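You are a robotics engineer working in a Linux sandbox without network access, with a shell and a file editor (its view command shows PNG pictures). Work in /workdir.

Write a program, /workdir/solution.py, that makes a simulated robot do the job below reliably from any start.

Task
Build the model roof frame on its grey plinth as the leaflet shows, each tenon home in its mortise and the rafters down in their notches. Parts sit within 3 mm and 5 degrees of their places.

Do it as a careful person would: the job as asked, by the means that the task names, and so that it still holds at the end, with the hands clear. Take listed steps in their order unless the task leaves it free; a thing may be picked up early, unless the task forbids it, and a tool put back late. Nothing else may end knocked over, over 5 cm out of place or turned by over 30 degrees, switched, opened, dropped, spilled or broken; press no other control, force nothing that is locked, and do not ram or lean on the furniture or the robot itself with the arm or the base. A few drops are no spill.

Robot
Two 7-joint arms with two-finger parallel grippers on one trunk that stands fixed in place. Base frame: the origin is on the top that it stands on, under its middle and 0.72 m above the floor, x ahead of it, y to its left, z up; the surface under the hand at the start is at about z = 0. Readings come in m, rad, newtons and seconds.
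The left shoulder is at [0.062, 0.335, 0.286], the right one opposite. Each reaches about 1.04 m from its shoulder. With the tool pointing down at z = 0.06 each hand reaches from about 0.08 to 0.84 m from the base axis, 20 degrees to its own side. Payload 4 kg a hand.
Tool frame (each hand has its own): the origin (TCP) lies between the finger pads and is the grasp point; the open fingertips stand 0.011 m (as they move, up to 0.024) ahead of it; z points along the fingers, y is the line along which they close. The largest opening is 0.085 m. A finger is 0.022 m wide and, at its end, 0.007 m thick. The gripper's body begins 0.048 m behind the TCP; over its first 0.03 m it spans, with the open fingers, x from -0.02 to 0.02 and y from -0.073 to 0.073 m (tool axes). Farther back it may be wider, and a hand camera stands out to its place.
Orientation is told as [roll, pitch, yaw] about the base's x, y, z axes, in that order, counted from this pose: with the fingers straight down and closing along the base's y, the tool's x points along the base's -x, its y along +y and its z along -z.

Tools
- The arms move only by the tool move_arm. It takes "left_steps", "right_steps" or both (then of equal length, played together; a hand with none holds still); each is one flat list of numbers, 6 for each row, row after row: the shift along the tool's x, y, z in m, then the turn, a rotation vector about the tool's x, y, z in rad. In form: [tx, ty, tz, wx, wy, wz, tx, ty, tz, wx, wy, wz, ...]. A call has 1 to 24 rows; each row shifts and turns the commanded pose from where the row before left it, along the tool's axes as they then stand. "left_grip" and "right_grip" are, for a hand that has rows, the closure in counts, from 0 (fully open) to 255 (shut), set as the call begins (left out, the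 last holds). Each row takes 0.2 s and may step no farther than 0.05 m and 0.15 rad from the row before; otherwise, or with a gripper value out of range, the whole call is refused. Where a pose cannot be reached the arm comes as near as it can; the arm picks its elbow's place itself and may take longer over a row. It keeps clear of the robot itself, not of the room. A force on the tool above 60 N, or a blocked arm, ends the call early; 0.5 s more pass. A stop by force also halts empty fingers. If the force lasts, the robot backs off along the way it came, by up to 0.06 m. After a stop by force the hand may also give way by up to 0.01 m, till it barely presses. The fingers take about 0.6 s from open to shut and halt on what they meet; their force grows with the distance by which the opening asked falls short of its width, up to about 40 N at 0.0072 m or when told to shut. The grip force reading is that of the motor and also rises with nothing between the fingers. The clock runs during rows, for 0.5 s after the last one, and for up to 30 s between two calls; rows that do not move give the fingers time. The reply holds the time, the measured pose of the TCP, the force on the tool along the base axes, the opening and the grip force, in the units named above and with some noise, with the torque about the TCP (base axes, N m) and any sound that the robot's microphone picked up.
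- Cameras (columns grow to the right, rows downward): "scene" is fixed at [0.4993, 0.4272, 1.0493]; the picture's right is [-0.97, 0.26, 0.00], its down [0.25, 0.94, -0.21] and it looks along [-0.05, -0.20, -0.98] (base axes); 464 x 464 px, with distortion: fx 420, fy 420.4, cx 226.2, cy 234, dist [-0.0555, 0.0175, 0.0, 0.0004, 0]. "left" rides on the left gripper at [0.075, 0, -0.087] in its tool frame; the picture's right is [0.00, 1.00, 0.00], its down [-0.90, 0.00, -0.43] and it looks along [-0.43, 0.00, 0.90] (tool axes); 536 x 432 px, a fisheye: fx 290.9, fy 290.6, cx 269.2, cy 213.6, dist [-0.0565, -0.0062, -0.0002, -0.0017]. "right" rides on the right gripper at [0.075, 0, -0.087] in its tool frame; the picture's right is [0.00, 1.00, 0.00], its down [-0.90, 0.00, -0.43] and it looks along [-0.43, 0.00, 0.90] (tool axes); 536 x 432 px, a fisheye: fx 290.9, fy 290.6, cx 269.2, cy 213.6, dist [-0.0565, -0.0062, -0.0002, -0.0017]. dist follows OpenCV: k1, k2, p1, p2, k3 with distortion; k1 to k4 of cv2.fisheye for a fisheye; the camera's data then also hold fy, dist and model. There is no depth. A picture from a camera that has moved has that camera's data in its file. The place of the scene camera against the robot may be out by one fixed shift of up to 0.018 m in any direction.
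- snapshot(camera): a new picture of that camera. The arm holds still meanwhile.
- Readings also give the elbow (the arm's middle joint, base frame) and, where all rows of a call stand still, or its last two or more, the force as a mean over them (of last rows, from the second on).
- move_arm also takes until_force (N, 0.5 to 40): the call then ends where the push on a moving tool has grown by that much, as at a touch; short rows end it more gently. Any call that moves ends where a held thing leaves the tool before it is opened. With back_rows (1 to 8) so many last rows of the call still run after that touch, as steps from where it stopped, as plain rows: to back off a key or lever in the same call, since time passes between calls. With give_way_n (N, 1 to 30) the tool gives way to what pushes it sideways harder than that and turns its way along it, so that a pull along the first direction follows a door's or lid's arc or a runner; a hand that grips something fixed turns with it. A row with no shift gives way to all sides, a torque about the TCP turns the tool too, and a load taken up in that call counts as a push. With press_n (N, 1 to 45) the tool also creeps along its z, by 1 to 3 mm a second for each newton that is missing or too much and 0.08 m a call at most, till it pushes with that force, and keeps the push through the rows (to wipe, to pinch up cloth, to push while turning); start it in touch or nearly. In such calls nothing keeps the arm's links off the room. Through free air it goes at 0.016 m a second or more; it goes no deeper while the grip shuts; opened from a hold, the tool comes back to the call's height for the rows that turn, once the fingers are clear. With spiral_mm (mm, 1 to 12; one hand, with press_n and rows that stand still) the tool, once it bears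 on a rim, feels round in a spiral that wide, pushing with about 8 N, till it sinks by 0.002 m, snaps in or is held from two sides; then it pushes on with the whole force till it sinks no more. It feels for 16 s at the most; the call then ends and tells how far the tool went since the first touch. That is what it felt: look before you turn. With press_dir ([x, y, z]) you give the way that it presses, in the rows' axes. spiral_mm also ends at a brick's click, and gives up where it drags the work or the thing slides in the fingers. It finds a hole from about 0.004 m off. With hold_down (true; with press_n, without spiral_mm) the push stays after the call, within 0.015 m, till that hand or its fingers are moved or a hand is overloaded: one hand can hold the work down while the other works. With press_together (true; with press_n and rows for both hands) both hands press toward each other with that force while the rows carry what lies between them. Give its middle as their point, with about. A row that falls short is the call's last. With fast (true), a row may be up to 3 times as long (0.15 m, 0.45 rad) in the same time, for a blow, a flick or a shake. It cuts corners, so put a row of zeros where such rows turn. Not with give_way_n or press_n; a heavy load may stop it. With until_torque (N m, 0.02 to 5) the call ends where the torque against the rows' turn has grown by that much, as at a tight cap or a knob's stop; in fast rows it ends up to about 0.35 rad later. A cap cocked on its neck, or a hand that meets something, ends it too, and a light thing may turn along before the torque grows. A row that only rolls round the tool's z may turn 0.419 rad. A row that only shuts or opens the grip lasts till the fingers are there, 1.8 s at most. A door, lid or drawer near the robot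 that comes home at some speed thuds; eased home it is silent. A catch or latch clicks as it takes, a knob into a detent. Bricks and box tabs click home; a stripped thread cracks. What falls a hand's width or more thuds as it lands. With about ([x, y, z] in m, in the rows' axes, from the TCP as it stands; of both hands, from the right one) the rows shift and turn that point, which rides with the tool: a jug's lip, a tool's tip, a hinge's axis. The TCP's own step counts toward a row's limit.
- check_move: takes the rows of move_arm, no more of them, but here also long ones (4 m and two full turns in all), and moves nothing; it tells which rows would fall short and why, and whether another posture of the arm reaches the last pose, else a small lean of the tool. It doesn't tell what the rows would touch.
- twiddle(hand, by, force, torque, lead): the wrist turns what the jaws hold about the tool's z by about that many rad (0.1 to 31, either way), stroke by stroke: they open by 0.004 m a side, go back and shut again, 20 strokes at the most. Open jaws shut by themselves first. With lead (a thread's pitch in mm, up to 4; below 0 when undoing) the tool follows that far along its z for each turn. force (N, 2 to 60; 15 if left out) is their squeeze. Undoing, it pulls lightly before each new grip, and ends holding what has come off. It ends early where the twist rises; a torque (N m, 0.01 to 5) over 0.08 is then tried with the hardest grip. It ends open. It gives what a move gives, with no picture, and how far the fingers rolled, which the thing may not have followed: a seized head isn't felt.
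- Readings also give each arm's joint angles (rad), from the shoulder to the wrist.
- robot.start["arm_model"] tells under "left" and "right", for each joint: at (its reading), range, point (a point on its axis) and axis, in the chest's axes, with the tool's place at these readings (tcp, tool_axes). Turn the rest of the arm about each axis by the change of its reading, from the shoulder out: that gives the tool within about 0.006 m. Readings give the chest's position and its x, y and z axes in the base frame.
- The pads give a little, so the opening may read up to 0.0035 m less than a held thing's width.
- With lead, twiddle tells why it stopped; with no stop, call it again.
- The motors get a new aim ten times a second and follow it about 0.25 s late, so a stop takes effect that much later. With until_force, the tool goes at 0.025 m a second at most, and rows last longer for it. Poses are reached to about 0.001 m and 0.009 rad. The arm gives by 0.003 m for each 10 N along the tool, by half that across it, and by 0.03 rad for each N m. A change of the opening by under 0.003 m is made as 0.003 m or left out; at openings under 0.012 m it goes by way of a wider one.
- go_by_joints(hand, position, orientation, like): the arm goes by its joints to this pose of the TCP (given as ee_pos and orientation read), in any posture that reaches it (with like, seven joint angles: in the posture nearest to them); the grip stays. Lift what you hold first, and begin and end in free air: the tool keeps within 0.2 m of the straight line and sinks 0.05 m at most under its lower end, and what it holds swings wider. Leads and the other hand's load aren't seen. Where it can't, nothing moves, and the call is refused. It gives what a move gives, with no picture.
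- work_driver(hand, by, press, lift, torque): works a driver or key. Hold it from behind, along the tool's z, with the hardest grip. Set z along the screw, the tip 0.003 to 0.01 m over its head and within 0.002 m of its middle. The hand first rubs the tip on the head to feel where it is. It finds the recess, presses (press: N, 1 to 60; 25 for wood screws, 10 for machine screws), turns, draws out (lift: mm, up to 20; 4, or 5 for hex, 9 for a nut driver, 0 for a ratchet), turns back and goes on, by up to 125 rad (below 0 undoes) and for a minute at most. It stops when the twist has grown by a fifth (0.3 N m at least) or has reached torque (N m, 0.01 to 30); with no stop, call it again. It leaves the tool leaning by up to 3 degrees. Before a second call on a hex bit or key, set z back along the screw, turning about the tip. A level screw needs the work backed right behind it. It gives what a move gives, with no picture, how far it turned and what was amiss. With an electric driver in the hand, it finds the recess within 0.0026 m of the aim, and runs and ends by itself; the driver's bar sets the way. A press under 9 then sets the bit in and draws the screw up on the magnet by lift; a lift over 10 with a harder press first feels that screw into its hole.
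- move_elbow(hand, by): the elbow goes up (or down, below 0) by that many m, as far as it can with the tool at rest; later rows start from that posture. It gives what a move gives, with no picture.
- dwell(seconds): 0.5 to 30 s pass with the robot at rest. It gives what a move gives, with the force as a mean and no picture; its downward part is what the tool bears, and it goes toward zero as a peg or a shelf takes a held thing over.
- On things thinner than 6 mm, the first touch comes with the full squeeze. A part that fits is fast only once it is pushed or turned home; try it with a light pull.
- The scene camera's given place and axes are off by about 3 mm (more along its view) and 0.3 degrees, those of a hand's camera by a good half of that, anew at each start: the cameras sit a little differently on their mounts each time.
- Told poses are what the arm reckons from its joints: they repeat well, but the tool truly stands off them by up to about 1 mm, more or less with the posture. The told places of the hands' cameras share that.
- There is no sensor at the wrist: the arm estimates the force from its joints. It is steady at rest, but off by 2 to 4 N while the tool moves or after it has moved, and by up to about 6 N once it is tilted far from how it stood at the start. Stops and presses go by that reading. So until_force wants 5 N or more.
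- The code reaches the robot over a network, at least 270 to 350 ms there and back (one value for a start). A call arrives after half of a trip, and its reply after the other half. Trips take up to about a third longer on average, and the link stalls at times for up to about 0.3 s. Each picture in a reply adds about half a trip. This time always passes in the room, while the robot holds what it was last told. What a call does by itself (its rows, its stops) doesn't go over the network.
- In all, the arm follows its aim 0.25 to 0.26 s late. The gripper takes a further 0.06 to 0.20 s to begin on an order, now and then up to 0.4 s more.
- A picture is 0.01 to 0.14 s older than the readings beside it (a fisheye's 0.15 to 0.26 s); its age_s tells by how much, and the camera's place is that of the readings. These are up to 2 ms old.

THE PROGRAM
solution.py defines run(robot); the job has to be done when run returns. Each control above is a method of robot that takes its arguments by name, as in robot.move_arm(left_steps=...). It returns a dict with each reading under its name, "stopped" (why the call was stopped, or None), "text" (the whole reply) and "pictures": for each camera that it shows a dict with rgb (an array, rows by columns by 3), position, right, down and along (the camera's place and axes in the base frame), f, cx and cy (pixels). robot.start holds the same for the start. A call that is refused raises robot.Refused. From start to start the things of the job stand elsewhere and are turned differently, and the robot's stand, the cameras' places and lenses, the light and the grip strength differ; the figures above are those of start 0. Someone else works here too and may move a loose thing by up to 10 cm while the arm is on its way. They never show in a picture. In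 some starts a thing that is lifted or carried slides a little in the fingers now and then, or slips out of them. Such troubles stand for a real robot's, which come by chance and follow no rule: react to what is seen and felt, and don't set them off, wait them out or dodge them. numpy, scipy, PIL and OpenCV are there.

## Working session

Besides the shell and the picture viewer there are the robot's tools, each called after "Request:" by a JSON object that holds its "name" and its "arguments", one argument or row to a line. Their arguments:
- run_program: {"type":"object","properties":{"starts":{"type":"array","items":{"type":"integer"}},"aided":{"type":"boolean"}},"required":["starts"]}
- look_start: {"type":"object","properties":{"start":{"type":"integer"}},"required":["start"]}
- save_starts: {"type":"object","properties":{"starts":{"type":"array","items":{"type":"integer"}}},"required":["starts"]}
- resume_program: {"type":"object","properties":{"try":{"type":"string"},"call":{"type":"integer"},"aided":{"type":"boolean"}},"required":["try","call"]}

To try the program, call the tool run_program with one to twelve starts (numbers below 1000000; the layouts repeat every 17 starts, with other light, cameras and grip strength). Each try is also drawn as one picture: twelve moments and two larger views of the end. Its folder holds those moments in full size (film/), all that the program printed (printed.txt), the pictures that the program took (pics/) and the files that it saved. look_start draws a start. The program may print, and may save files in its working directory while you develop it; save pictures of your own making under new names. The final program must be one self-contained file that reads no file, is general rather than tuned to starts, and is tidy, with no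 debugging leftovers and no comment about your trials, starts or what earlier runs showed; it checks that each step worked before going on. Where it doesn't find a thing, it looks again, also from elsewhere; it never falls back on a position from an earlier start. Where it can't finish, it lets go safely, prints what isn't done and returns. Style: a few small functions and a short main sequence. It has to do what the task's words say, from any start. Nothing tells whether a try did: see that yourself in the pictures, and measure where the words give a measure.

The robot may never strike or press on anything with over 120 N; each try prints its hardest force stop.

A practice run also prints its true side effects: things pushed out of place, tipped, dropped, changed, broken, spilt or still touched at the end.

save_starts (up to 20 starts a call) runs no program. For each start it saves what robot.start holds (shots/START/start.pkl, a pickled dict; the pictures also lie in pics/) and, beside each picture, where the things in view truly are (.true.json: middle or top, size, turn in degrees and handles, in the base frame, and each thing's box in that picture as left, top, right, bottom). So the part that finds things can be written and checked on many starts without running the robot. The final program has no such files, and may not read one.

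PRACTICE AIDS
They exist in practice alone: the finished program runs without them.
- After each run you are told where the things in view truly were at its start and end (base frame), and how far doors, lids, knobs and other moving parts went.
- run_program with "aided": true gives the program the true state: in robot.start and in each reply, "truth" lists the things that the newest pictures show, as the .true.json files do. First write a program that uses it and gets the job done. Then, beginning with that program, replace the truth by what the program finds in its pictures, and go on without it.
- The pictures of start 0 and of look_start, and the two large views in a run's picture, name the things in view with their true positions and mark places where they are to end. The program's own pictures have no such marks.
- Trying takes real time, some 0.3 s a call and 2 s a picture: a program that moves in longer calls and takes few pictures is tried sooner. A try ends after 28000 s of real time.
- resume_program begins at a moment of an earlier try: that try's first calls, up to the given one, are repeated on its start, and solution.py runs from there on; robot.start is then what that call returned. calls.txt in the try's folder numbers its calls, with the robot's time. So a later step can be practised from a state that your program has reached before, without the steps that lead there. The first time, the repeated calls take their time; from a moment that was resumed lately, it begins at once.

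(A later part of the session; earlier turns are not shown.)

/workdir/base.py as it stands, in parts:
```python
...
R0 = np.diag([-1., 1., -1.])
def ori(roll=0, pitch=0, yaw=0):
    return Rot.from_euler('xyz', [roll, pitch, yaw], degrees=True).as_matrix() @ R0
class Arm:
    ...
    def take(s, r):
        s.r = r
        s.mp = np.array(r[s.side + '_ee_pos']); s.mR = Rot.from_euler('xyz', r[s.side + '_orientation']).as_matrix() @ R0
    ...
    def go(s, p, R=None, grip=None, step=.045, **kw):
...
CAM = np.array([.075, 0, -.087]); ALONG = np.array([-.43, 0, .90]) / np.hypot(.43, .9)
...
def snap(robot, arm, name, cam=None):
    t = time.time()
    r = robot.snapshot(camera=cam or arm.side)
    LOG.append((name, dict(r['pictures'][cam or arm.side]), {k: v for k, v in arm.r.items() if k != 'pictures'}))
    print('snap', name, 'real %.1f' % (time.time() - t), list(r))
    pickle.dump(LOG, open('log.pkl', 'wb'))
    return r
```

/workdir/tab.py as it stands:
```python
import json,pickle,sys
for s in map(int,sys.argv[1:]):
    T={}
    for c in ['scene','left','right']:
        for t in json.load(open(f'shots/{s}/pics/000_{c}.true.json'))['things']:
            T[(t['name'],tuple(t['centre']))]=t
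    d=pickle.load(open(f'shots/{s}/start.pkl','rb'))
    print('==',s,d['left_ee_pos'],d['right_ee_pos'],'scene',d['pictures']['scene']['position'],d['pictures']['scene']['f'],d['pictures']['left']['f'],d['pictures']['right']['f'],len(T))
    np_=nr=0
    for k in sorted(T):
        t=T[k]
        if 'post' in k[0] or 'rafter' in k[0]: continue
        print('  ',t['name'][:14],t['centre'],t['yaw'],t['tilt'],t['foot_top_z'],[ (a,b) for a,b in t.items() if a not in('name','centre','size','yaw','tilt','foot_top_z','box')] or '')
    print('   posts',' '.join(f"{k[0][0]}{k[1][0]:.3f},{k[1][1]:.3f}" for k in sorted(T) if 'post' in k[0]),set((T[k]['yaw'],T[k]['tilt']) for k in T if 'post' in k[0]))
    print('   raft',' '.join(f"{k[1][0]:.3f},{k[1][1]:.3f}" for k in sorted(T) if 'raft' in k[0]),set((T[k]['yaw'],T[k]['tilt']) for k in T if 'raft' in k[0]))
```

View /workdir/v/a.png

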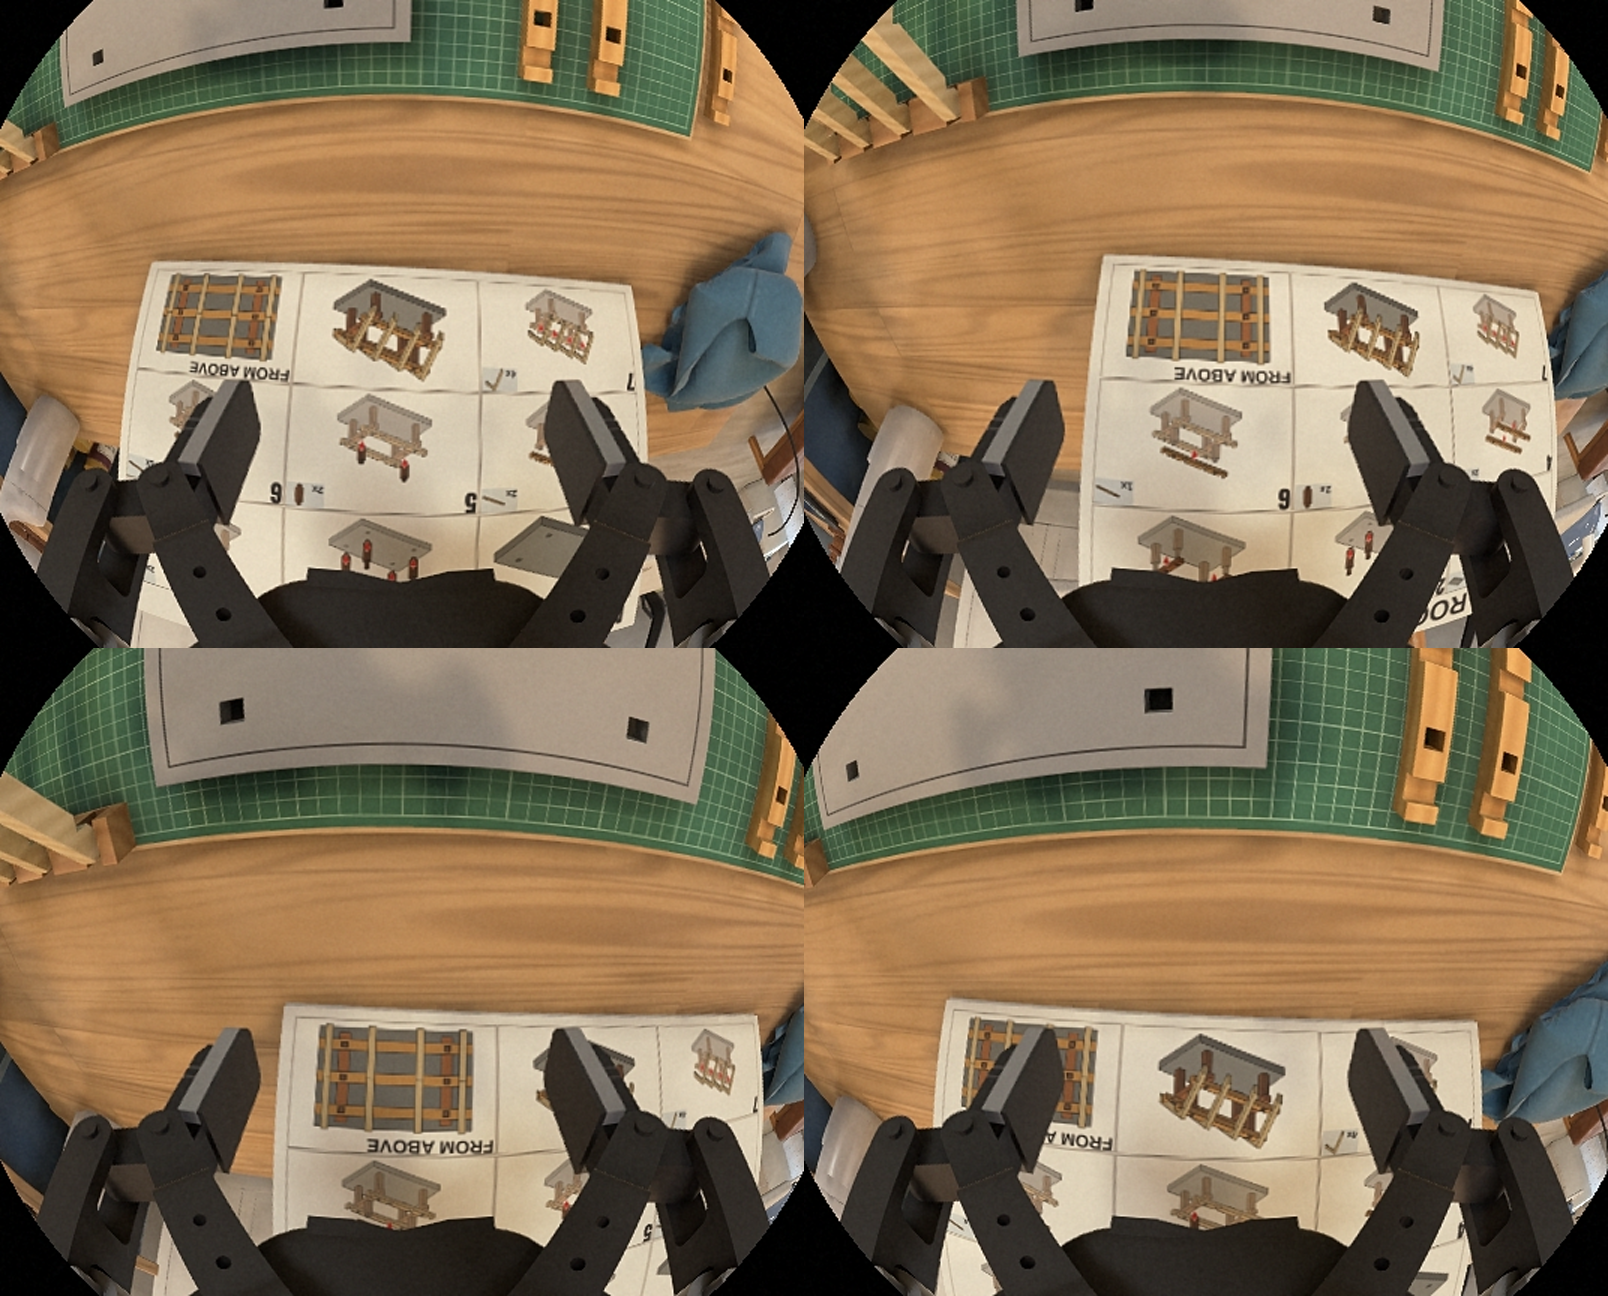

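View /workdir/v/b.png

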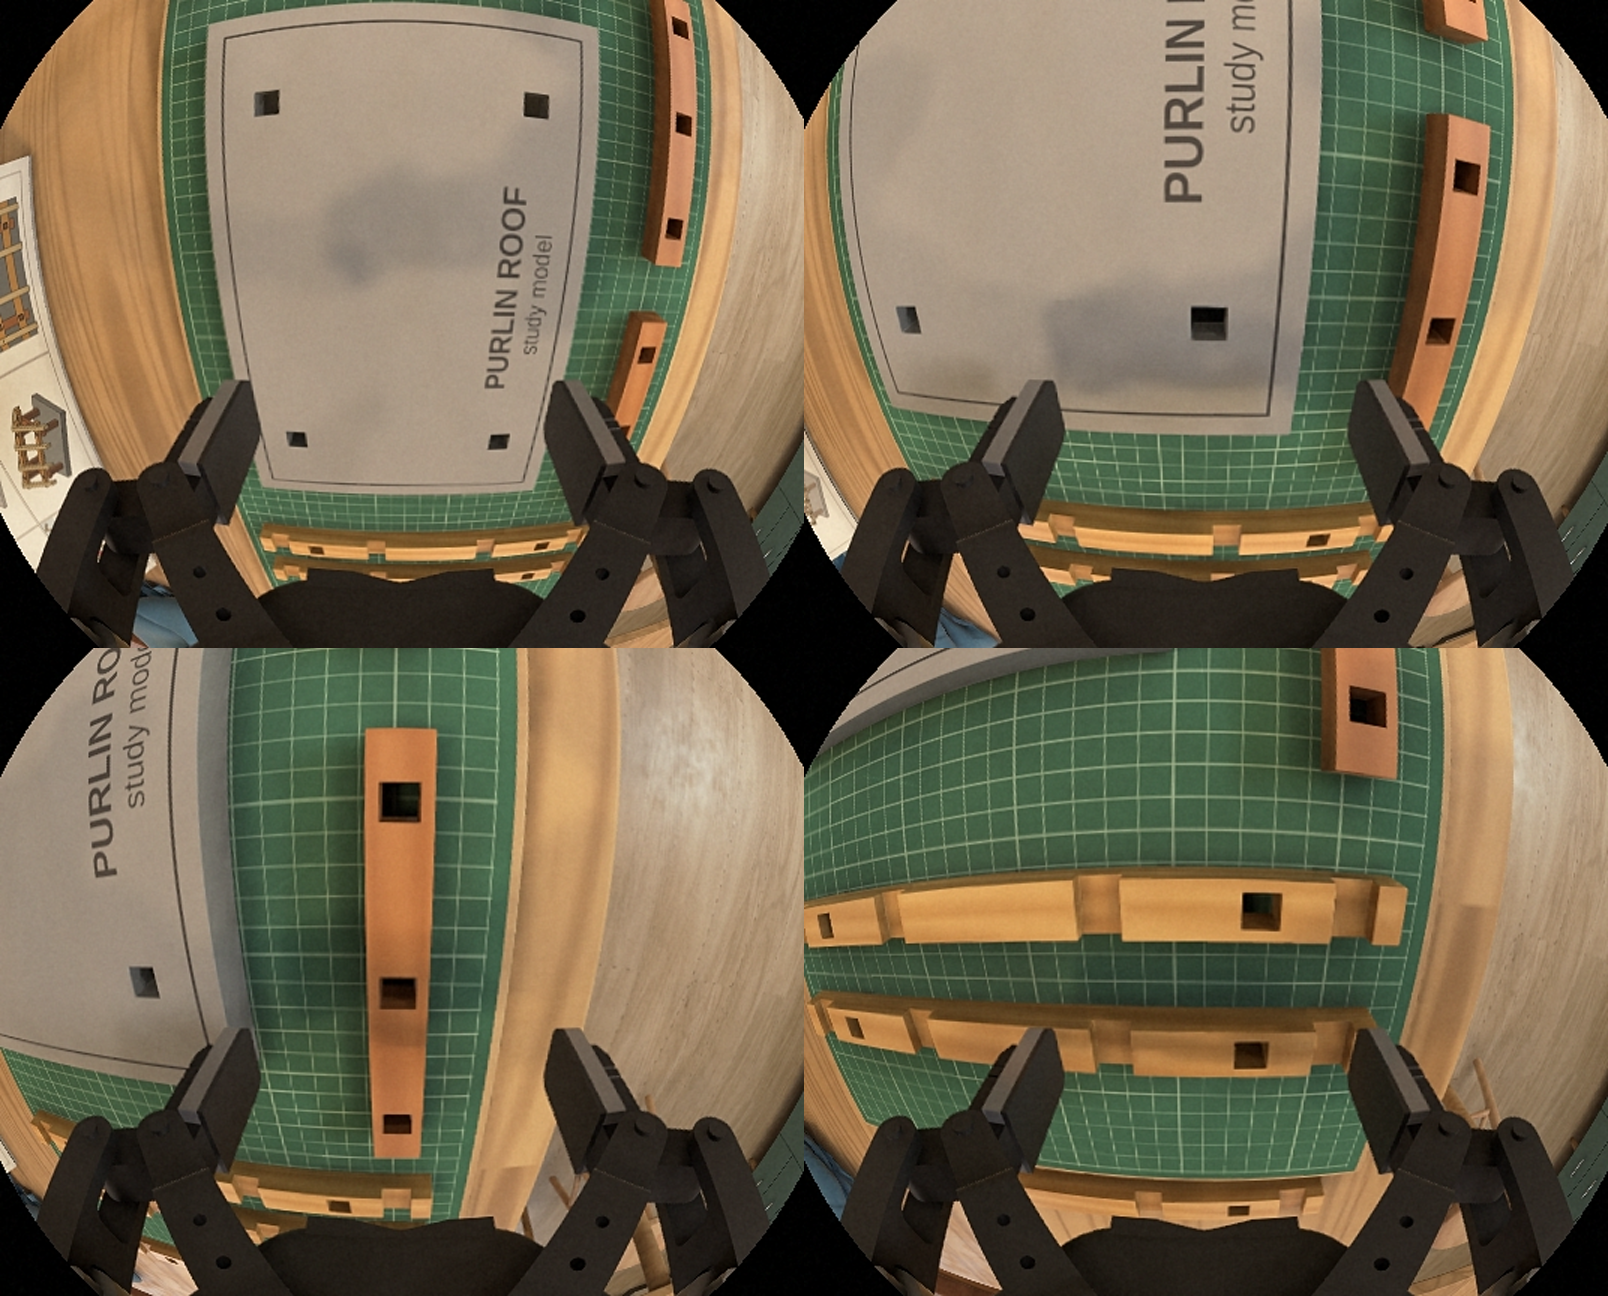

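View /workdir/v/c.png

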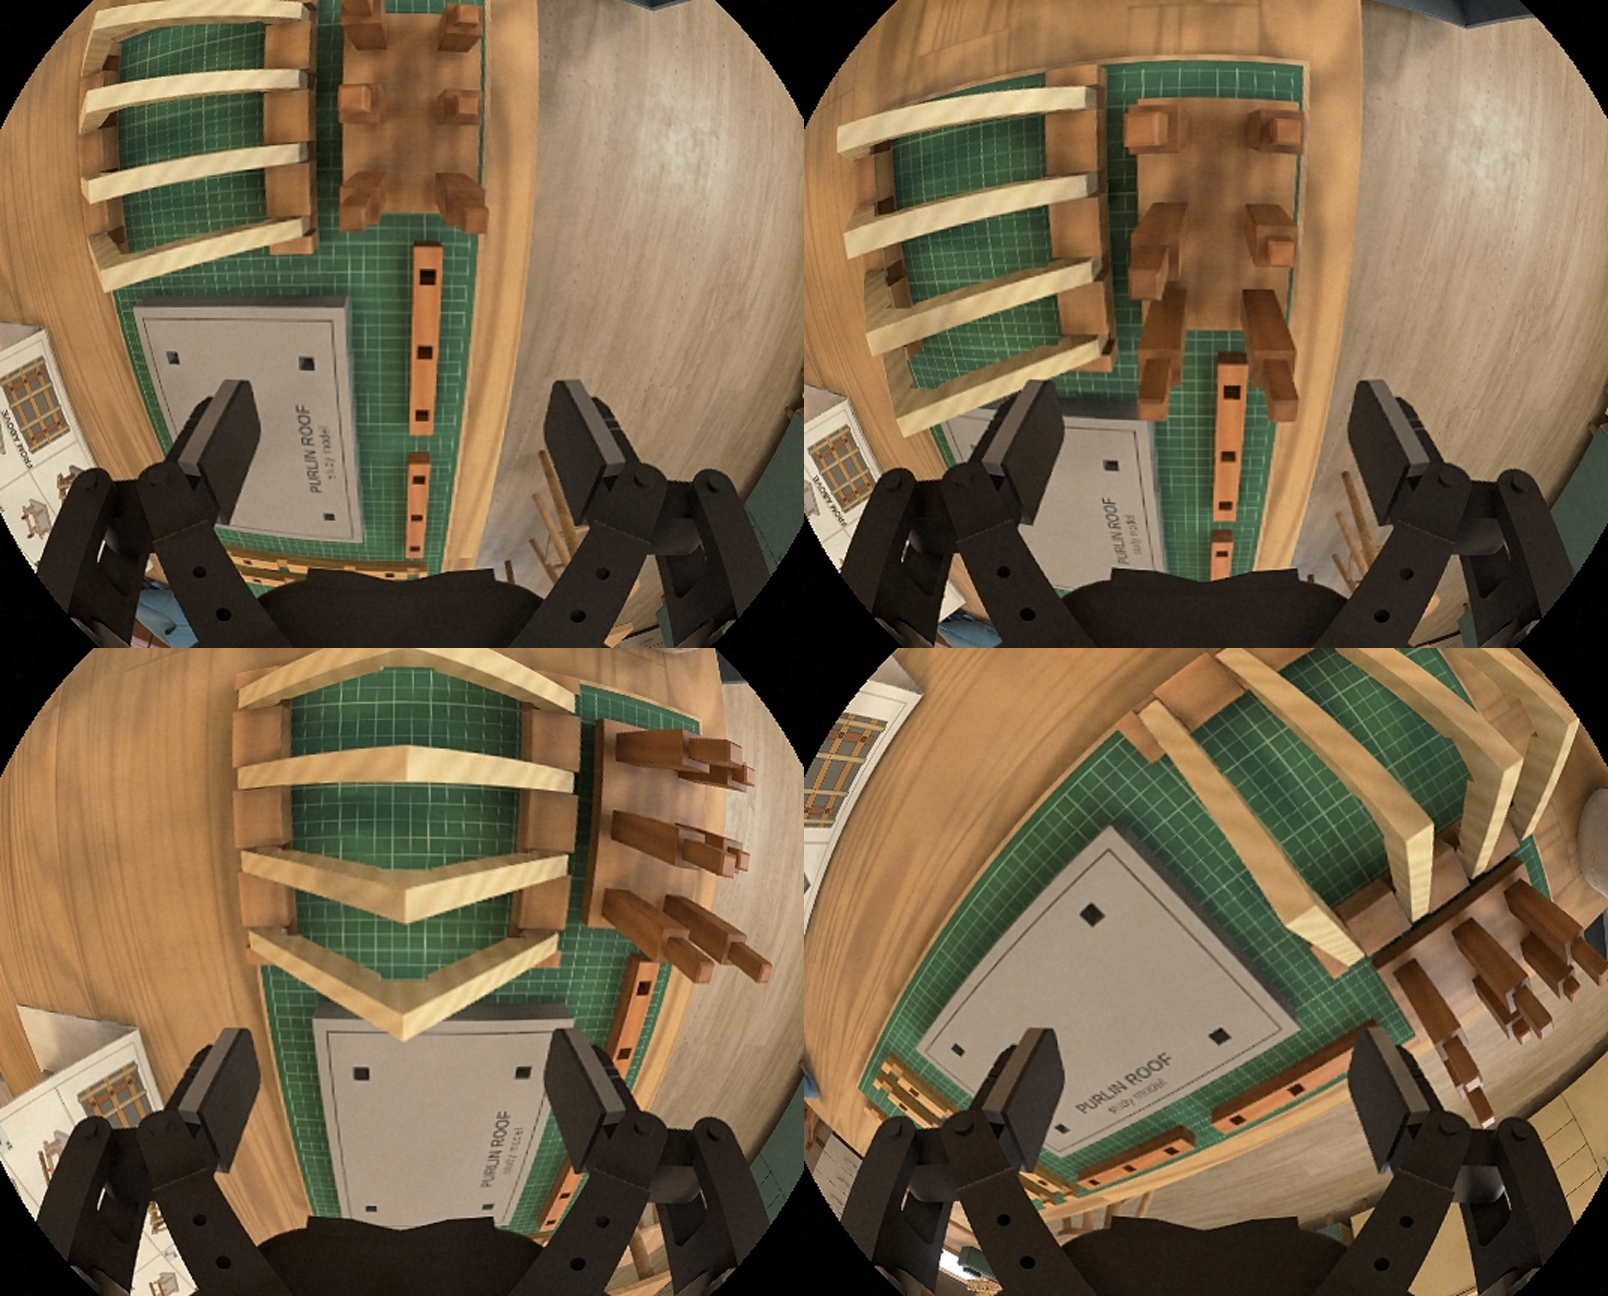

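```bash
cd /workdir
cat > vlib.py <<'E'
import numpy as np, cv2, pickle
from scipy.spatial.transform import Rotation as Rot
def axes(c): return np.array([c['right'],c['down'],c['along']])
def proj(c,P):
    q=(np.asarray(P,float)-c['position'])@axes(c).T
    k=c['dist']
    if c['model']=='fisheye':
        r=np.hypot(q[...,0],q[...,1])+1e-12; t=np.arctan2(r,q[...,2]); t2=t*t
        s=t*(1+t2*(k[0]+t2*(k[1]+t2*(k[2]+t2*k[3]))))/r
        x,y=q[...,0]*s,q[...,1]*s
    else:
        a,b=q[...,0]/q[...,2],q[...,1]/q[...,2]; r2=a*a+b*b; g=1+r2*(k[0]+r2*(k[1]+r2*k[4]))
        x=a*g+2*k[2]*a*b+k[3]*(r2+2*a*a); y=b*g+k[2]*(r2+2*b*b)+2*k[3]*a*b
    return np.stack([x*c['f']+c['cx'],y*c['fy']+c['cy']],-1)
def rect(c,o,u,v,w,h,res):
    a,b=np.meshgrid(np.arange(-w/2,w/2,res),np.arange(-h/2,h/2,res))
    P=np.array(o)+a[...,None]*np.array(u)+b[...,None]*np.array(v)
    uv=proj(c,P).astype(np.float32)
    return cv2.remap(np.ascontiguousarray(c['rgb'][...,::-1]),uv[...,0],uv[...,1],cv2.INTER_CUBIC)
def grid(im,res,step=.01):
    h,w=im.shape[:2]; im=im.copy()
    for i in range(-30,31):
        x=int(round(w/2+i*step/res)); y=int(round(h/2+i*step/res))
        col=(255,0,0) if i==0 else (255,255,255)
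        if 0<=x<w: im[::4,x]=col
        if 0<=y<h: im[y,::4]=col
    return im
E
python3 -c "
from vlib import *
L=pickle.load(open('runs/004_start0/log.pkl','rb'))
for l in L: print(l[0],l[2]['left_ee_pos'],l[2]['left_joint angles'],l[2]['left_elbow'],l[1]['age_s'])
C={l[0]:l[1] for l in L}
res=.0002
a=grid(rect(C['tie'],[.587,.324,.025],[1,0,0],[0,-1,0],.28,.04,res),res)
b=grid(rect(C['notched2'],[.701,.211,.025],[0,1,0],[1,0,0],.28,.04,res),res)
c=grid(rect(C['plinth'],[.496,.238,.031],[1,0,0],[0,-1,0],.28,.08,res),res)
d=grid(rect(C['rafters'],[.308,.161,.07],[0,-1,0],[0,0,-1],.28,.13,res),res)
cv2.imwrite('v/a.png',np.vstack([a,b,c,d]))
"
```

```text
leaf1 [0.6202, 0.0211, 0.2206] [0.522, 0.791, 0.311, 1.0, -0.48, 1.319, -1.775] [0.3229, 0.1848, 0.581] 0.201
leaf2 [0.4807, 0.02, 0.2189] [0.717, 0.497, 0.335, 1.548, -0.456, 1.052, -1.787] [0.2159, 0.201, 0.655] 0.206
leaf3 [0.4809, 0.0504, 0.1394] [0.632, 0.572, 0.286, 1.714, -0.538, 0.845, -1.616] [0.248, 0.1991, 0.6391] 0.198
leaf4 [0.6, 0.0506, 0.1403] [0.51, 0.791, 0.302, 1.278, -0.527, 1.077, -1.627] [0.3251, 0.1888, 0.581] 0.184
over [0.4997, 0.2003, 0.2001] [0.871, 0.572, 0.916, 1.651, -0.483, 1.164, -2.979] [0.2161, 0.1581, 0.6371] 0.189
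plinth [0.4997, 0.1889, 0.1199] [0.871, 0.712, 0.899, 1.749, -0.648, 1.007, -2.871] [0.245, 0.1221, 0.601] 0.185
mortise [0.5996, 0.2412, 0.0594] [0.59, 0.942, 0.801, 1.468, -0.73, 1.054, -2.766] [0.349, 0.145, 0.529] 0.196
tie [0.5996, 0.325, 0.0504] [0.435, 0.937, 0.782, 1.51, -0.737, 1.009, -2.595] [0.3731, 0.1921, 0.531] 0.193
notched [0.7392, 0.2813, 0.0498] [0.298, 1.216, 0.775, 0.754, -0.728, 1.37, -2.934] [0.4411, 0.22, 0.4279] 0.19
notched2 [0.7397, 0.2005, 0.12] [0.415, 1.216, 1.037, 0.585, -0.935, 1.597, -3.063] [0.426, 0.178, 0.4269] 0.215
posts [0.3301, 0.3098, 0.1993] [1.4, 0.368, 1.7, 2.217, -0.436, 1.018, -2.595] [0.0991, 0.1769, 0.6761] 0.187
posts2 [0.2707, 0.3098, 0.1596] [1.553, 0.358, 1.843, 2.443, -0.464, 0.853, -2.519] [0.076, 0.1769, 0.6781] 0.203
rafters [0.3006, 0.16, 0.1692] [1.724, 0.649, 1.669, 2.21, -0.726, 1.129, -2.812] [0.033, 0.0719, 0.6169] 0.187
rafters2 [0.3542, 0.1624, 0.1855] [1.295, 1.393, 2.244, 2.059, -1.052, 2.049, -3.06] [0.188, -0.0652, 0.3558] 0.188
rafters3 [0.3539, 0.1644, 0.1624] [1.33, 1.527, 2.318, 2.121, -1.098, 2.051, -3.056] [0.176, -0.0752, 0.3] 0.184
posts3 [0.3555, 0.1641, 0.1626] [1.328, 1.525, 2.316, 2.115, -1.101, 2.053, -3.06] [0.177, -0.0741, 0.3] 0.208
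```

View /workdir/v/a.png

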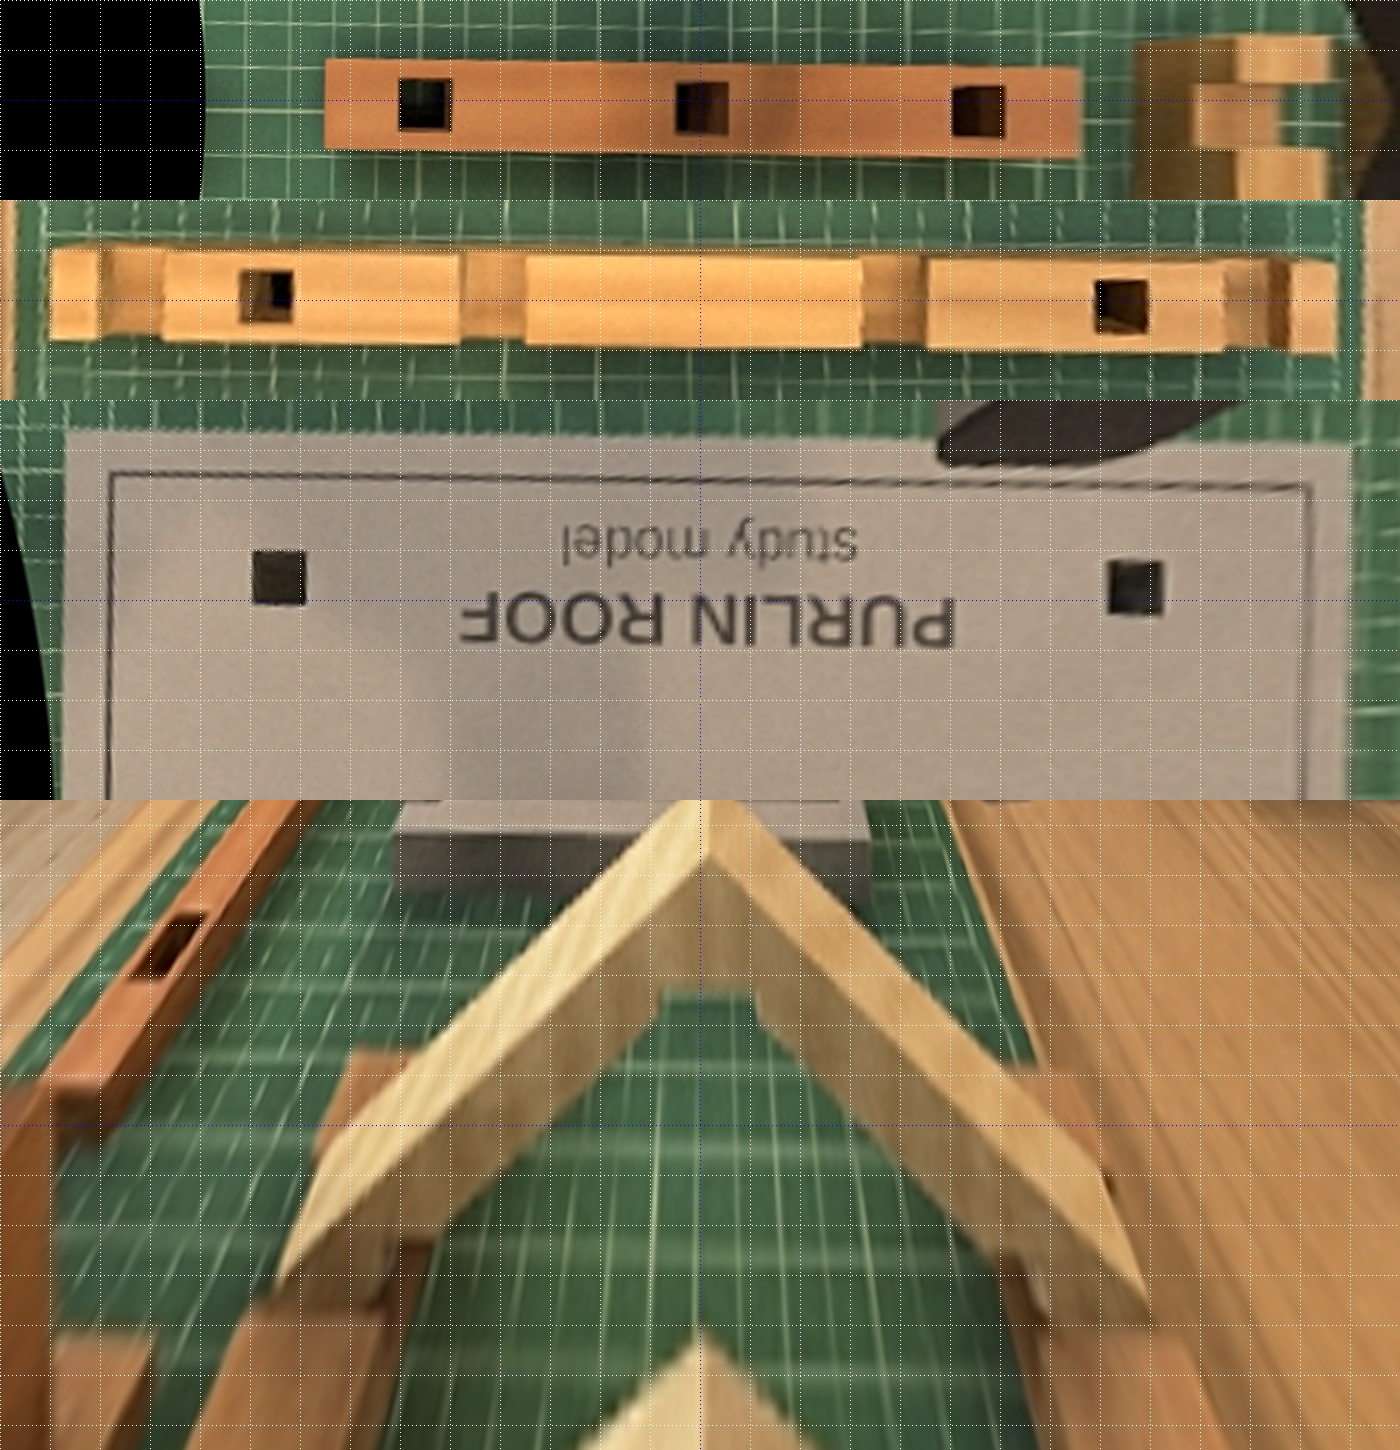

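```bash
cd /workdir; cat >> base.py <<'E'
def cnt(w): return int(round(255 * (1 - w / .085)))
def joints(arm, p, R, **kw):
    e = Rot.from_matrix(R @ R0.T).as_euler('xyz')
    r = arm.robot.go_by_joints(hand=arm.side, position=[float(v) for v in p], orientation=[float(v) for v in e], **kw)
    arm.take(r); arm.p, arm.R = np.array(p, float), R
    print('joints', np.round((arm.mp - p) * 1e3, 1), r[arm.side + '_joint angles'], r['clock'], r['stopped'])
    return r
def grip(arm, c):
    r = arm.robot.move_arm(**{arm.side + '_steps': [0.] * 6, arm.side + '_grip': c}); arm.take(r)
    print('grip', c, r[arm.side + '_width'], r[arm.side + '_grasp_force'], r[arm.side + '_force'], np.round((arm.mp - arm.p) * 1e3, 1), r['clock'])
E
cat base.py > solution.py; cat >> solution.py <<'E'
def run(robot):
    L, Rr = Arm(robot, 'left'), Arm(robot, 'right')
    Rr.go([.33, -.1, .40])
    L.go([.42, .33, .33], ori(yaw=-90))
    R = ori(roll=90, yaw=25)
    joints(Rr, np.array([.42, .08, .36]) - R @ CAM, R)
    def both(n):
        L.take(robot.dwell(seconds=.5)); Rr.take(L.r)
        snap(robot, Rr, n + '_side'); snap(robot, L, n + '_own')
    L.go([.42, .28, .33])
    for w in (.085, .05, .03, .018):
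        grip(L, cnt(w)); both('open%d' % (w * 1000))
    grip(L, 255); both('shut')
    L.go([.42, .28, .33], ori(yaw=-180), grip=cnt(.03)); both('flat')
    # post
    L.go([.292, .338, .2], ori(yaw=-180)); snap(robot, L, 'rack1')
    L.go([.292, .338, .145]); snap(robot, L, 'rack2')
    L.go([.292, .338, .125]); snap(robot, L, 'rack3')
    grip(L, 255)
    L.go([.292, .338, .22]); snap(robot, L, 'held1')
    L.go([.42, .22, .40]); both('post')
    L.go([.42, .22, .40], ori(yaw=-135)); both('post45')
    L.go([.42, .3, .3], ori(yaw=-180))
    p = np.array([.412, .2436, .150])
    L.go(p); snap(robot, L, 'above')
    for k, d in enumerate([(.2, 0, 0)] * 4 + [(-.2, 0, 0)] * 4 + [(0, .3, 0)] * 3 + [(0, -.3, 0)] * 3):
        p = p + np.array(d) / 1000
        L.go(p); snap(robot, L, 'step%d' % k)
    r = L.go(p - [0, 0, .03], until_force=5, step=.003); print(r['text']); snap(robot, L, 'touch')
    r = robot.dwell(seconds=.5); print(r['text'][:260])
    r = robot.move_arm(left_steps=[0.] * 12, press_n=10, spiral_mm=3); print(r['text']); L.take(r); L.p = L.mp.copy(); snap(robot, L, 'spiral')
    grip(L, cnt(.03))
    L.go(L.p + [0, 0, .06]); snap(robot, L, 'placed')
    # rafter
    L.go([.314, .161, .22], ori(yaw=-90))
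    L.go([.314, .161, .15]); snap(robot, L, 'raft1')
    L.go([.314, .161, .122]); grip(L, 255); snap(robot, L, 'raft2')
    L.go([.314, .161, .2]); snap(robot, L, 'raft3')
    L.go([.42, .25, .3], ori(yaw=-180))
    L.go([.42, .22, .41]); both('rafter')
    L.go([.42, .22, .41], ori(yaw=-150)); both('rafter30')
E
```

```text
(no output)
```

Request:
{"name": "run_program", "arguments": {
  "starts": [0]
}}

```text
start 0: the program ran to its end; ended at 139 s after 101 calls; force stops 0; side effects: roof rafters0 is still touched; picture: runs/005_start0/film.png
truly, at the start (base frame, m): model plinth middle [0.496, 0.188, 0.02], turned 180.0 degrees; long model post middle [0.292, 0.29, 0.067], turned 180.0 degrees; long model post middle [0.244, 0.29, 0.067], turned 180.0 degrees; long model post middle [0.196, 0.291, 0.067], turned 180.0 degrees; long model post middle [0.292, 0.338, 0.067], turned 180.0 degrees; model tie beam middle [0.587, 0.324, 0.017], turned -90.0 degrees; short model post middle [0.244, 0.338, 0.048], turned 180.0 degrees; model tie beam middle [0.405, 0.325, 0.017], turned -90.0 degrees; short model post middle [0.196, 0.339, 0.048], turned 180.0 degrees; notched model beam middle [0.701, 0.211, 0.017], turned -90.0 degrees; notched model beam middle [0.749, 0.211, 0.017], turned -90.0 degrees; notched model beam middle [0.859, 0.213, 0.008], turned 91.0 degrees; model rafter pair middle [0.314, 0.161, 0.067], turned 180.0 degrees; model rafter pair middle [0.268, 0.161, 0.067], turned 180.0 degrees; model rafter pair middle [0.222, 0.162, 0.067], turned 180.0 degrees; model rafter pair middle [0.176, 0.162, 0.067], turned 180.0 degrees
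truly, at the end (base frame, m): model plinth middle [0.496, 0.188, 0.02], turned 180.0 degrees; long model post middle [0.292, 0.29, 0.067], turned 180.0 degrees; long model post middle [0.244, 0.29, 0.067], turned 180.0 degrees; long model post middle [0.196, 0.291, 0.067], turned 180.0 degrees; long model post middle [0.411, 0.243, 0.076], turned -180.0 degrees; model tie beam middle [0.587, 0.324, 0.017], turned -90.0 degrees; short model post middle [0.244, 0.338, 0.048], turned 180.0 degrees; model tie beam middle [0.405, 0.325, 0.017], turned -90.0 degrees; short model post middle [0.196, 0.339, 0.048], turned 180.0 degrees; notched model beam middle [0.701, 0.211, 0.017], turned -90.0 degrees; notched model beam middle [0.749, 0.211, 0.017], turned -90.0 degrees; notched model beam middle [0.859, 0.213, 0.008], turned 91.0 degrees; model rafter pair middle [0.419, 0.22, 0.355], turned 120.0 degrees; model rafter pair middle [0.268, 0.161, 0.067], turned 180.0 degrees; model rafter pair middle [0.222, 0.162, 0.067], turned 180.0 degrees; model rafter pair middle [0.176, 0.162, 0.067], turned 180.0 degrees
0.0099
left_grasp_force: 40.0
left_joint angles: [0.447, 0.384, 0.283, 2.035, -0.159, 0.754, -0.07]
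left_elbow: [0.206, 0.2661, 0.6749]
right_ee_pos: [0.4511, 0.19, 0.3597]
right_orientation: [1.571, -0.007, 0.438]
right_force: [-2.3, 0.2, 1.2]
right_mean force: [-2.39, 0.25, 1.0]
right_moment: [-0.36, 0.11, -0.04]
right_width: 0.0851
right_grasp_force: 0.1
right_joint angles: [0.295, 0.908, -0.253, 1.335, -1.422, 1.438, -2.487]
right_elbow: [0.3781, -0.2391, 0.546]
left joints allow a turn about the tool's z of: [4.538, -4.014]
the left tool went since the first touch: [0.0019, 0.0008, -0.0005]
chest position: [0.0002, -0.0001, 0.2858]
chest axes: [[1.0, 0.0, 0.0001], [0.0, 1.0, 0.0001], [-0.0001, -0.0001, 1.0]]
snap spiral real 2.5 ['stopped', 'text', 'taken', 'pictures']
grip 165 0.0296 0.1 [0.6, -1.9, 0.5] [-0.2  0.  -0.1] 115.3
left go [0.414  0.2441 0.1939] err mm [ 0.5  1.2 -3.2] rot [ 0.003  -0.002   0.0036] None [0.9, 0.2, -0.1] 0.0296 t 116.7 pics [] real 2.0
snap placed real 1.4 ['stopped', 'text', 'taken', 'pictures']
left go [0.314 0.161 0.22 ] err mm [ 0.5  0.9 -3.6] rot [ 0.     -0.002   0.0018] None [2.0, 0.0, 0.0] 0.0296 t 120.4 pics [] real 3.2
left go [0.314 0.161 0.15 ] err mm [ 1.   1.3 -3.2] rot [ 0.002  -0.     -0.0002] None [0.9, -0.3, 0.7] 0.0296 t 121.7 pics [] real 1.4
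snap raft1 real 1.4 ['stopped', 'text', 'taken', 'pictures']
left go [0.314 0.161 0.122] err mm [ 0.7  1.4 -3.4] rot [ 0.002  -0.     -0.0002] None [1.8, -1.1, 1.3] 0.0296 t 123.4 pics [] real 1.7
grip 255 0.012 40.0 [1.7, -1.2, 1.4] [ 0.7  1.6 -3.5] 124.8
snap raft2 real 2.6 ['stopped', 'text', 'taken', 'pictures']
left go [0.314 0.161 0.2  ] err mm [ 1.1  0.9 -2.5] rot [ 0.002  -0.002  -0.0002] None [1.3, -2.1, -0.6] 0.012 t 126.8 pics [] real 5.1
snap raft3 real 2.1 ['stopped', 'text', 'taken', 'pictures']
left go [0.42 0.25 0.3 ] err mm [ 0.6  1.2 -3.5] rot [-0.002   0.002  -0.0016] None [0.8, -0.1, -0.5] 0.012 t 130.7 pics [] real 7.6
left go [0.42 0.22 0.41] err mm [ 0.5  0.5 -3. ] rot [-0.002  -0.      0.0004] None [2.2, 0.7, 0.2] 0.012 t 132.2 pics [] real 2.8
snap rafter_side real 1.8 ['stopped', 'text', 'taken', 'pictures']
snap rafter_own real 1.9 ['stopped', 'text', 'taken', 'pictures']
left go [0.42 0.22 0.41] err mm [ 0.9  1.3 -3.2] rot [ 0.0042 -0.0033  0.005 ] None [-0.3, -0.8, -0.1] 0.012 t 136.4 pics [] real 3.6
snap rafter30_side real 1.4 ['stopped', 'text', 'taken', 'pictures']
snap rafter30_own real 1.8 ['stopped', 'text', 'taken', 'pictures']
```

```bash
cd /workdir; grep -v "^snap\|^right_\|^chest" runs/005_start0/printed.txt | head -75 | cut -c1-220; cat >> vlib.py <<'E'
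def load(run):
    L=pickle.load(open(f'runs/{run}/log.pkl','rb')); return {l[0]:l[1] for l in L},{l[0]:l[2] for l in L}
def sheet(n,ims,cols=3,s=1):
    a=[cv2.resize(np.ascontiguousarray(i),None,fx=s,fy=s,interpolation=cv2.INTER_CUBIC) for i in ims]
    while len(a)%cols: a.append(a[0]*0)
    cv2.imwrite(n,np.vstack([np.hstack(a[i:i+cols]) for i in range(0,len(a),cols)]))
def tool(r,s='left'): return np.array(r[s+'_ee_pos']),Rot.from_euler('xyz',r[s+'_orientation']).as_matrix()@np.diag([-1.,1,-1])
E
python3 -c "
from vlib import *
C,Rd=load('005_start0')
sheet('v/a.png',[C[k]['rgb'][...,::-1] for k in ['open30_own','open18_own','rack2','held1','above','spiral','placed','raft1','rafter_own']])
ims=[]
for k in ['open85','open30','open18','flat']:
    p,R=tool(Rd[k+'_side']); u=R[:,1] if k!='flat' else R[:,0]
    ims.append(grid(rect(C[k+'_side'],p+[0,0,.08],u,R[:,2],.2 if k!='flat' else .28,.24,.0006),.0006,.02))
cv2.imwrite('v/b.png',np.hstack(ims))
"
```

```text
right go [ 0.33 -0.1   0.4 ] err mm [-0.7 -0.2 -0.1] rot [ 0.001 -0.001  0.   ] None [-0.8, 0.7, 0.9] 0.0851 t 1.9 pics [] real 2.1
left go [0.42 0.33 0.33] err mm [0.3 0.2 0.1] rot [0.002  0.002  0.0038] None [-0.7, -1.7, 0.1] 0.0851 t 5.1 pics [] real 3.2
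joints [-0.  -0.5 -0.5] [0.297, 0.908, -0.251, 1.335, -1.422, 1.438, -2.487] 20.4 None
left go [0.42 0.28 0.33] err mm [ 0.4 -0.4  0.3] rot [0.003  0.     0.0038] None [0.1, -0.9, 0.2] 0.0851 t 21.6 pics [] real 1.4
grip 0 0.0851 0.0 [0.1, -0.7, 0.3] [0.4 0.3 0.1] 22.6
grip 105 0.0504 0.1 [0.2, -0.8, 0.5] [0.4 0.3 0. ] 26.6
grip 165 0.0304 0.1 [0.2, -0.6, 0.3] [0.4 0.3 0. ] 30.2
grip 201 0.0184 0.1 [0.2, -0.6, 0.2] [ 0.4  0.3 -0.1] 34.1
grip 255 0.0 28.9 [0.3, -0.6, 0.3] [ 0.4  0.3 -0.1] 37.9
left go [0.42 0.28 0.33] err mm [0.8 0.5 0.4] rot [0.002  0.003  0.0004] None [1.1, -1.0, 0.3] 0.0301 t 43.5 pics [] real 3.4
left go [0.292 0.338 0.2  ] err mm [0.  0.2 0.6] rot [-0.002  -0.002   0.0016] None [-0.6, -1.3, 0.5] 0.0301 t 48.1 pics [] real 1.9
left go [0.292 0.338 0.145] err mm [0.  1.  0.5] rot [-0.      0.002   0.0036] None [0.9, -1.3, 0.6] 0.0301 t 49.9 pics [] real 1.2
left go [0.292 0.338 0.125] err mm [0.5 0.5 0.2] rot [ 0.      0.     -0.0004] None [2.5, -0.2, 0.2] 0.0301 t 51.4 pics [] real 1.1
grip 255 0.0099 39.6 [2.2, -0.2, 0.2] [0.4 0.5 0.4] 53.4
left go [0.292 0.338 0.22 ] err mm [-0.3  0.1  0.8] rot [ 0.     -0.002   0.0016] None [1.8, -1.6, -1.1] 0.0099 t 54.8 pics [] real 3.1
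left go [0.42 0.22 0.4 ] err mm [-0.2 -0.1  0.7] rot [0.     0.     0.0016] None [0.0, -0.1, 0.6] 0.0099 t 57.5 pics [] real 4.5
left go [0.42 0.22 0.4 ] err mm [-0.3 -0.1  0.7] rot [-0.0021 -0.0021  0.0032] None [0.6, -0.3, -0.7] 0.0099 t 61.9 pics [] real 3.9
left go [0.42 0.3  0.3 ] err mm [ 0.4  0.  -0.6] rot [ 0.      0.     -0.0036] None [1.6, -2.0, 0.4] 0.0099 t 66.4 pics [] real 3.5
left go [0.412  0.2436 0.15  ] err mm [ 0.  -0.1 -0.2] rot [ 0.      0.     -0.0016] None [1.5, -0.6, 0.7] 0.0099 t 68.0 pics [] real 2.6
left go [0.4122 0.2436 0.15  ] err mm [-0.3  0.1  0.1] rot [ 0.      0.     -0.0016] None [1.7, -1.2, 0.6] 0.0099 t 69.7 pics [] real 1.8
left go [0.4124 0.2436 0.15  ] err mm [ 0.   0.  -0.1] rot [ 0.      0.     -0.0006] None [1.2, 0.3, 0.6] 0.0099 t 71.3 pics [] real 1.8
left go [0.4126 0.2436 0.15  ] err mm [-0.2 -0.1  0.1] rot [ 0.      0.     -0.0006] None [1.2, 0.2, 0.7] 0.0099 t 73.0 pics [] real 2.0
left go [0.4128 0.2436 0.15  ] err mm [-0.4 -0.1  0.1] rot [ 0.      0.     -0.0006] None [1.1, 0.3, 0.6] 0.0099 t 74.6 pics [] real 1.6
left go [0.4126 0.2436 0.15  ] err mm [-0.2 -0.1  0.1] rot [ 0.      0.     -0.0006] None [1.2, 0.5, 0.6] 0.0099 t 76.3 pics [] real 2.2
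left go [0.4124 0.2436 0.15  ] err mm [ 0.  -0.1  0.1] rot [ 0.      0.     -0.0006] None [1.1, 0.4, 0.6] 0.0099 t 77.9 pics [] real 1.9
left go [0.4122 0.2436 0.15  ] err mm [ 0.2 -0.1  0.1] rot [ 0.      0.     -0.0006] None [1.4, 0.4, 0.6] 0.0099 t 79.5 pics [] real 2.0
left go [0.412  0.2436 0.15  ] err mm [ 0.4 -0.1  0.1] rot [ 0.      0.     -0.0006] None [1.1, 0.4, 0.5] 0.0099 t 81.2 pics [] real 2.1
left go [0.412  0.2439 0.15  ] err mm [ 0.4 -0.4  0.1] rot [ 0.      0.     -0.0006] None [1.3, 0.4, 0.7] 0.0099 t 82.8 pics [] real 1.8
left go [0.412  0.2442 0.15  ] err mm [ 0.4 -0.7  0.1] rot [ 0.      0.     -0.0006] None [1.2, 0.4, 0.5] 0.0099 t 84.4 pics [] real 2.1
left go [0.412  0.2445 0.15  ] err mm [-0.5  0.4  0.1] rot [ 0.      0.     -0.0006] None [1.6, -0.4, -0.4] 0.0099 t 86.0 pics [] real 1.9
left go [0.412  0.2442 0.15  ] err mm [-0.4  0.6  0.1] rot [ 0.      0.     -0.0006] None [1.6, -0.5, -0.5] 0.0099 t 87.7 pics [] real 2.4
left go [0.412  0.2439 0.15  ] err mm [ 0.5 -0.3 -0.2] rot [ 0.      0.     -0.0016] None [2.0, 0.8, -0.3] 0.0099 t 89.3 pics [] real 1.8
left go [0.412  0.2436 0.15  ] err mm [ 0.4  0.1 -0.2] rot [ 0.      0.     -0.0006] None [2.1, 0.7, -0.3] 0.0099 t 91.0 pics [] real 1.4
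left go [0.412  0.2436 0.12  ] err mm [-0.1 -0.3 16.5] rot [ 0.      0.     -0.0006] stopped in row 6 (left hand): the force on the tool changed by as much as was asked; the commanded pose now lies on the row's line, as 
clock: 93.7
left_ee_pos: [0.4119, 0.2433, 0.1365]
left_orientation: [0.0, 0.0, 3.141]
left_force: [0.7, -1.5, 0.1]
left_moment: [0.25, -0.03, -0.12]
left_width: 0.0099
left_grasp_force: 39.8
left_joint angles: [0.471, 0.372, 0.304, 2.046, -0.162, 0.749, -0.066]
left_elbow: [0.2001, 0.2651, 0.6768]
left joints allow a turn about the tool's z of: [4.538, -4.014]
stopped in row 6 (left hand): the force on the tool changed by as much as was asked; the commanded pose now lies on the row's line, as far along as the tool got
clock: 95.6
left_ee_pos: [0.4118, 0.2433, 0.1365]
left_orientation: [0.0, 0.0, 3.141]
left_force: [0.7, -1.5, 0.2]
left_mean force: [0.76, -1.47, 0.0]
left_moment: [0.26, -0.07, -0.13]
left_width: 0.0099
left_grasp_force: 40.1
left_joint angles: [0.471, 0.372,
clock: 113.0
left_ee_pos: [0.414, 0.2441, 0.1339]
left_orientation: [0.002, -0.01, -3.138]
left_force: [-3.0, -3.3, 9.5]
left_mean force: [0.46, -1.3, 8.02]
left_moment: [0.22, 0.03, -0.14]
left_width: 0.0099
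left_grasp_force: 40.0
left_joint angles: [0.447, 0.384, 0.283, 2.035, -0.159, 0.754, -0.07]
left_elbow: [0.206, 0.2661, 0.6749]
left joints allow a turn about the tool's z of: [4.538, -4.014]
the left tool went since the first touch: [0.0019, 0.0008, -0.0005]
grip 165 0.0296 0.1 [0.6, -1.9, 0.5] [-0.2  0.  -0.1] 115.3
left go [0.414  0.2441 0.1939] err mm [ 0.5  1.2 -3.2] rot [ 0.003  -0.002   0.0036] None [0.9, 0.2, -0.1] 0.0296 t 116.7 pics [] real 2.0
left go [0.314 0.161 0.22 ] err mm [ 0.5  0.9 -3.6] rot [ 0.     -0.002   0.0018] None [2.0, 0.0, 0.0] 0.0296 t 120.4 pics [] real 3.2
left go [0.314 0.161 0.15 ] err mm [ 1.   1.3 -3.2] rot [ 0.002  -0.     -0.0002] None [0.9, -0.3, 0.7] 0.0296 t 121.7 pics [] real 1.4
left go [0.314 0.161 0.122] err mm [ 0.7  1.4 -3.4] rot [ 0.002  -0.     -0.0002] None [1.8, -1.1, 1.3] 0.0296 t 123.4 pics [] real 1.7
grip 255 0.012 40.0 [1.7, -1.2, 1.4] [ 0.7  1.6 -3.5] 124.8
left go [0.314 0.161 0.2  ] err mm [ 1.1  0.9 -2.5] rot [ 0.002  -0.002  -0.0002] None [1.3, -2.1, -0.6] 0.012 t 126.8 pics [] real 5.1
left go [0.42 0.25 0.3 ] err mm [ 0.6  1.2 -3.5] rot [-0.002   0.002  -0.0016] None [0.8, -0.1, -0.5] 0.012 t 130.7 pics [] real 7.6
left go [0.42 0.22 0.41] err mm [ 0.5  0.5 -3. ] rot [-0.002  -0.      0.0004] None [2.2, 0.7, 0.2] 0.012 t 132.2 pics [] real 2.8
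```

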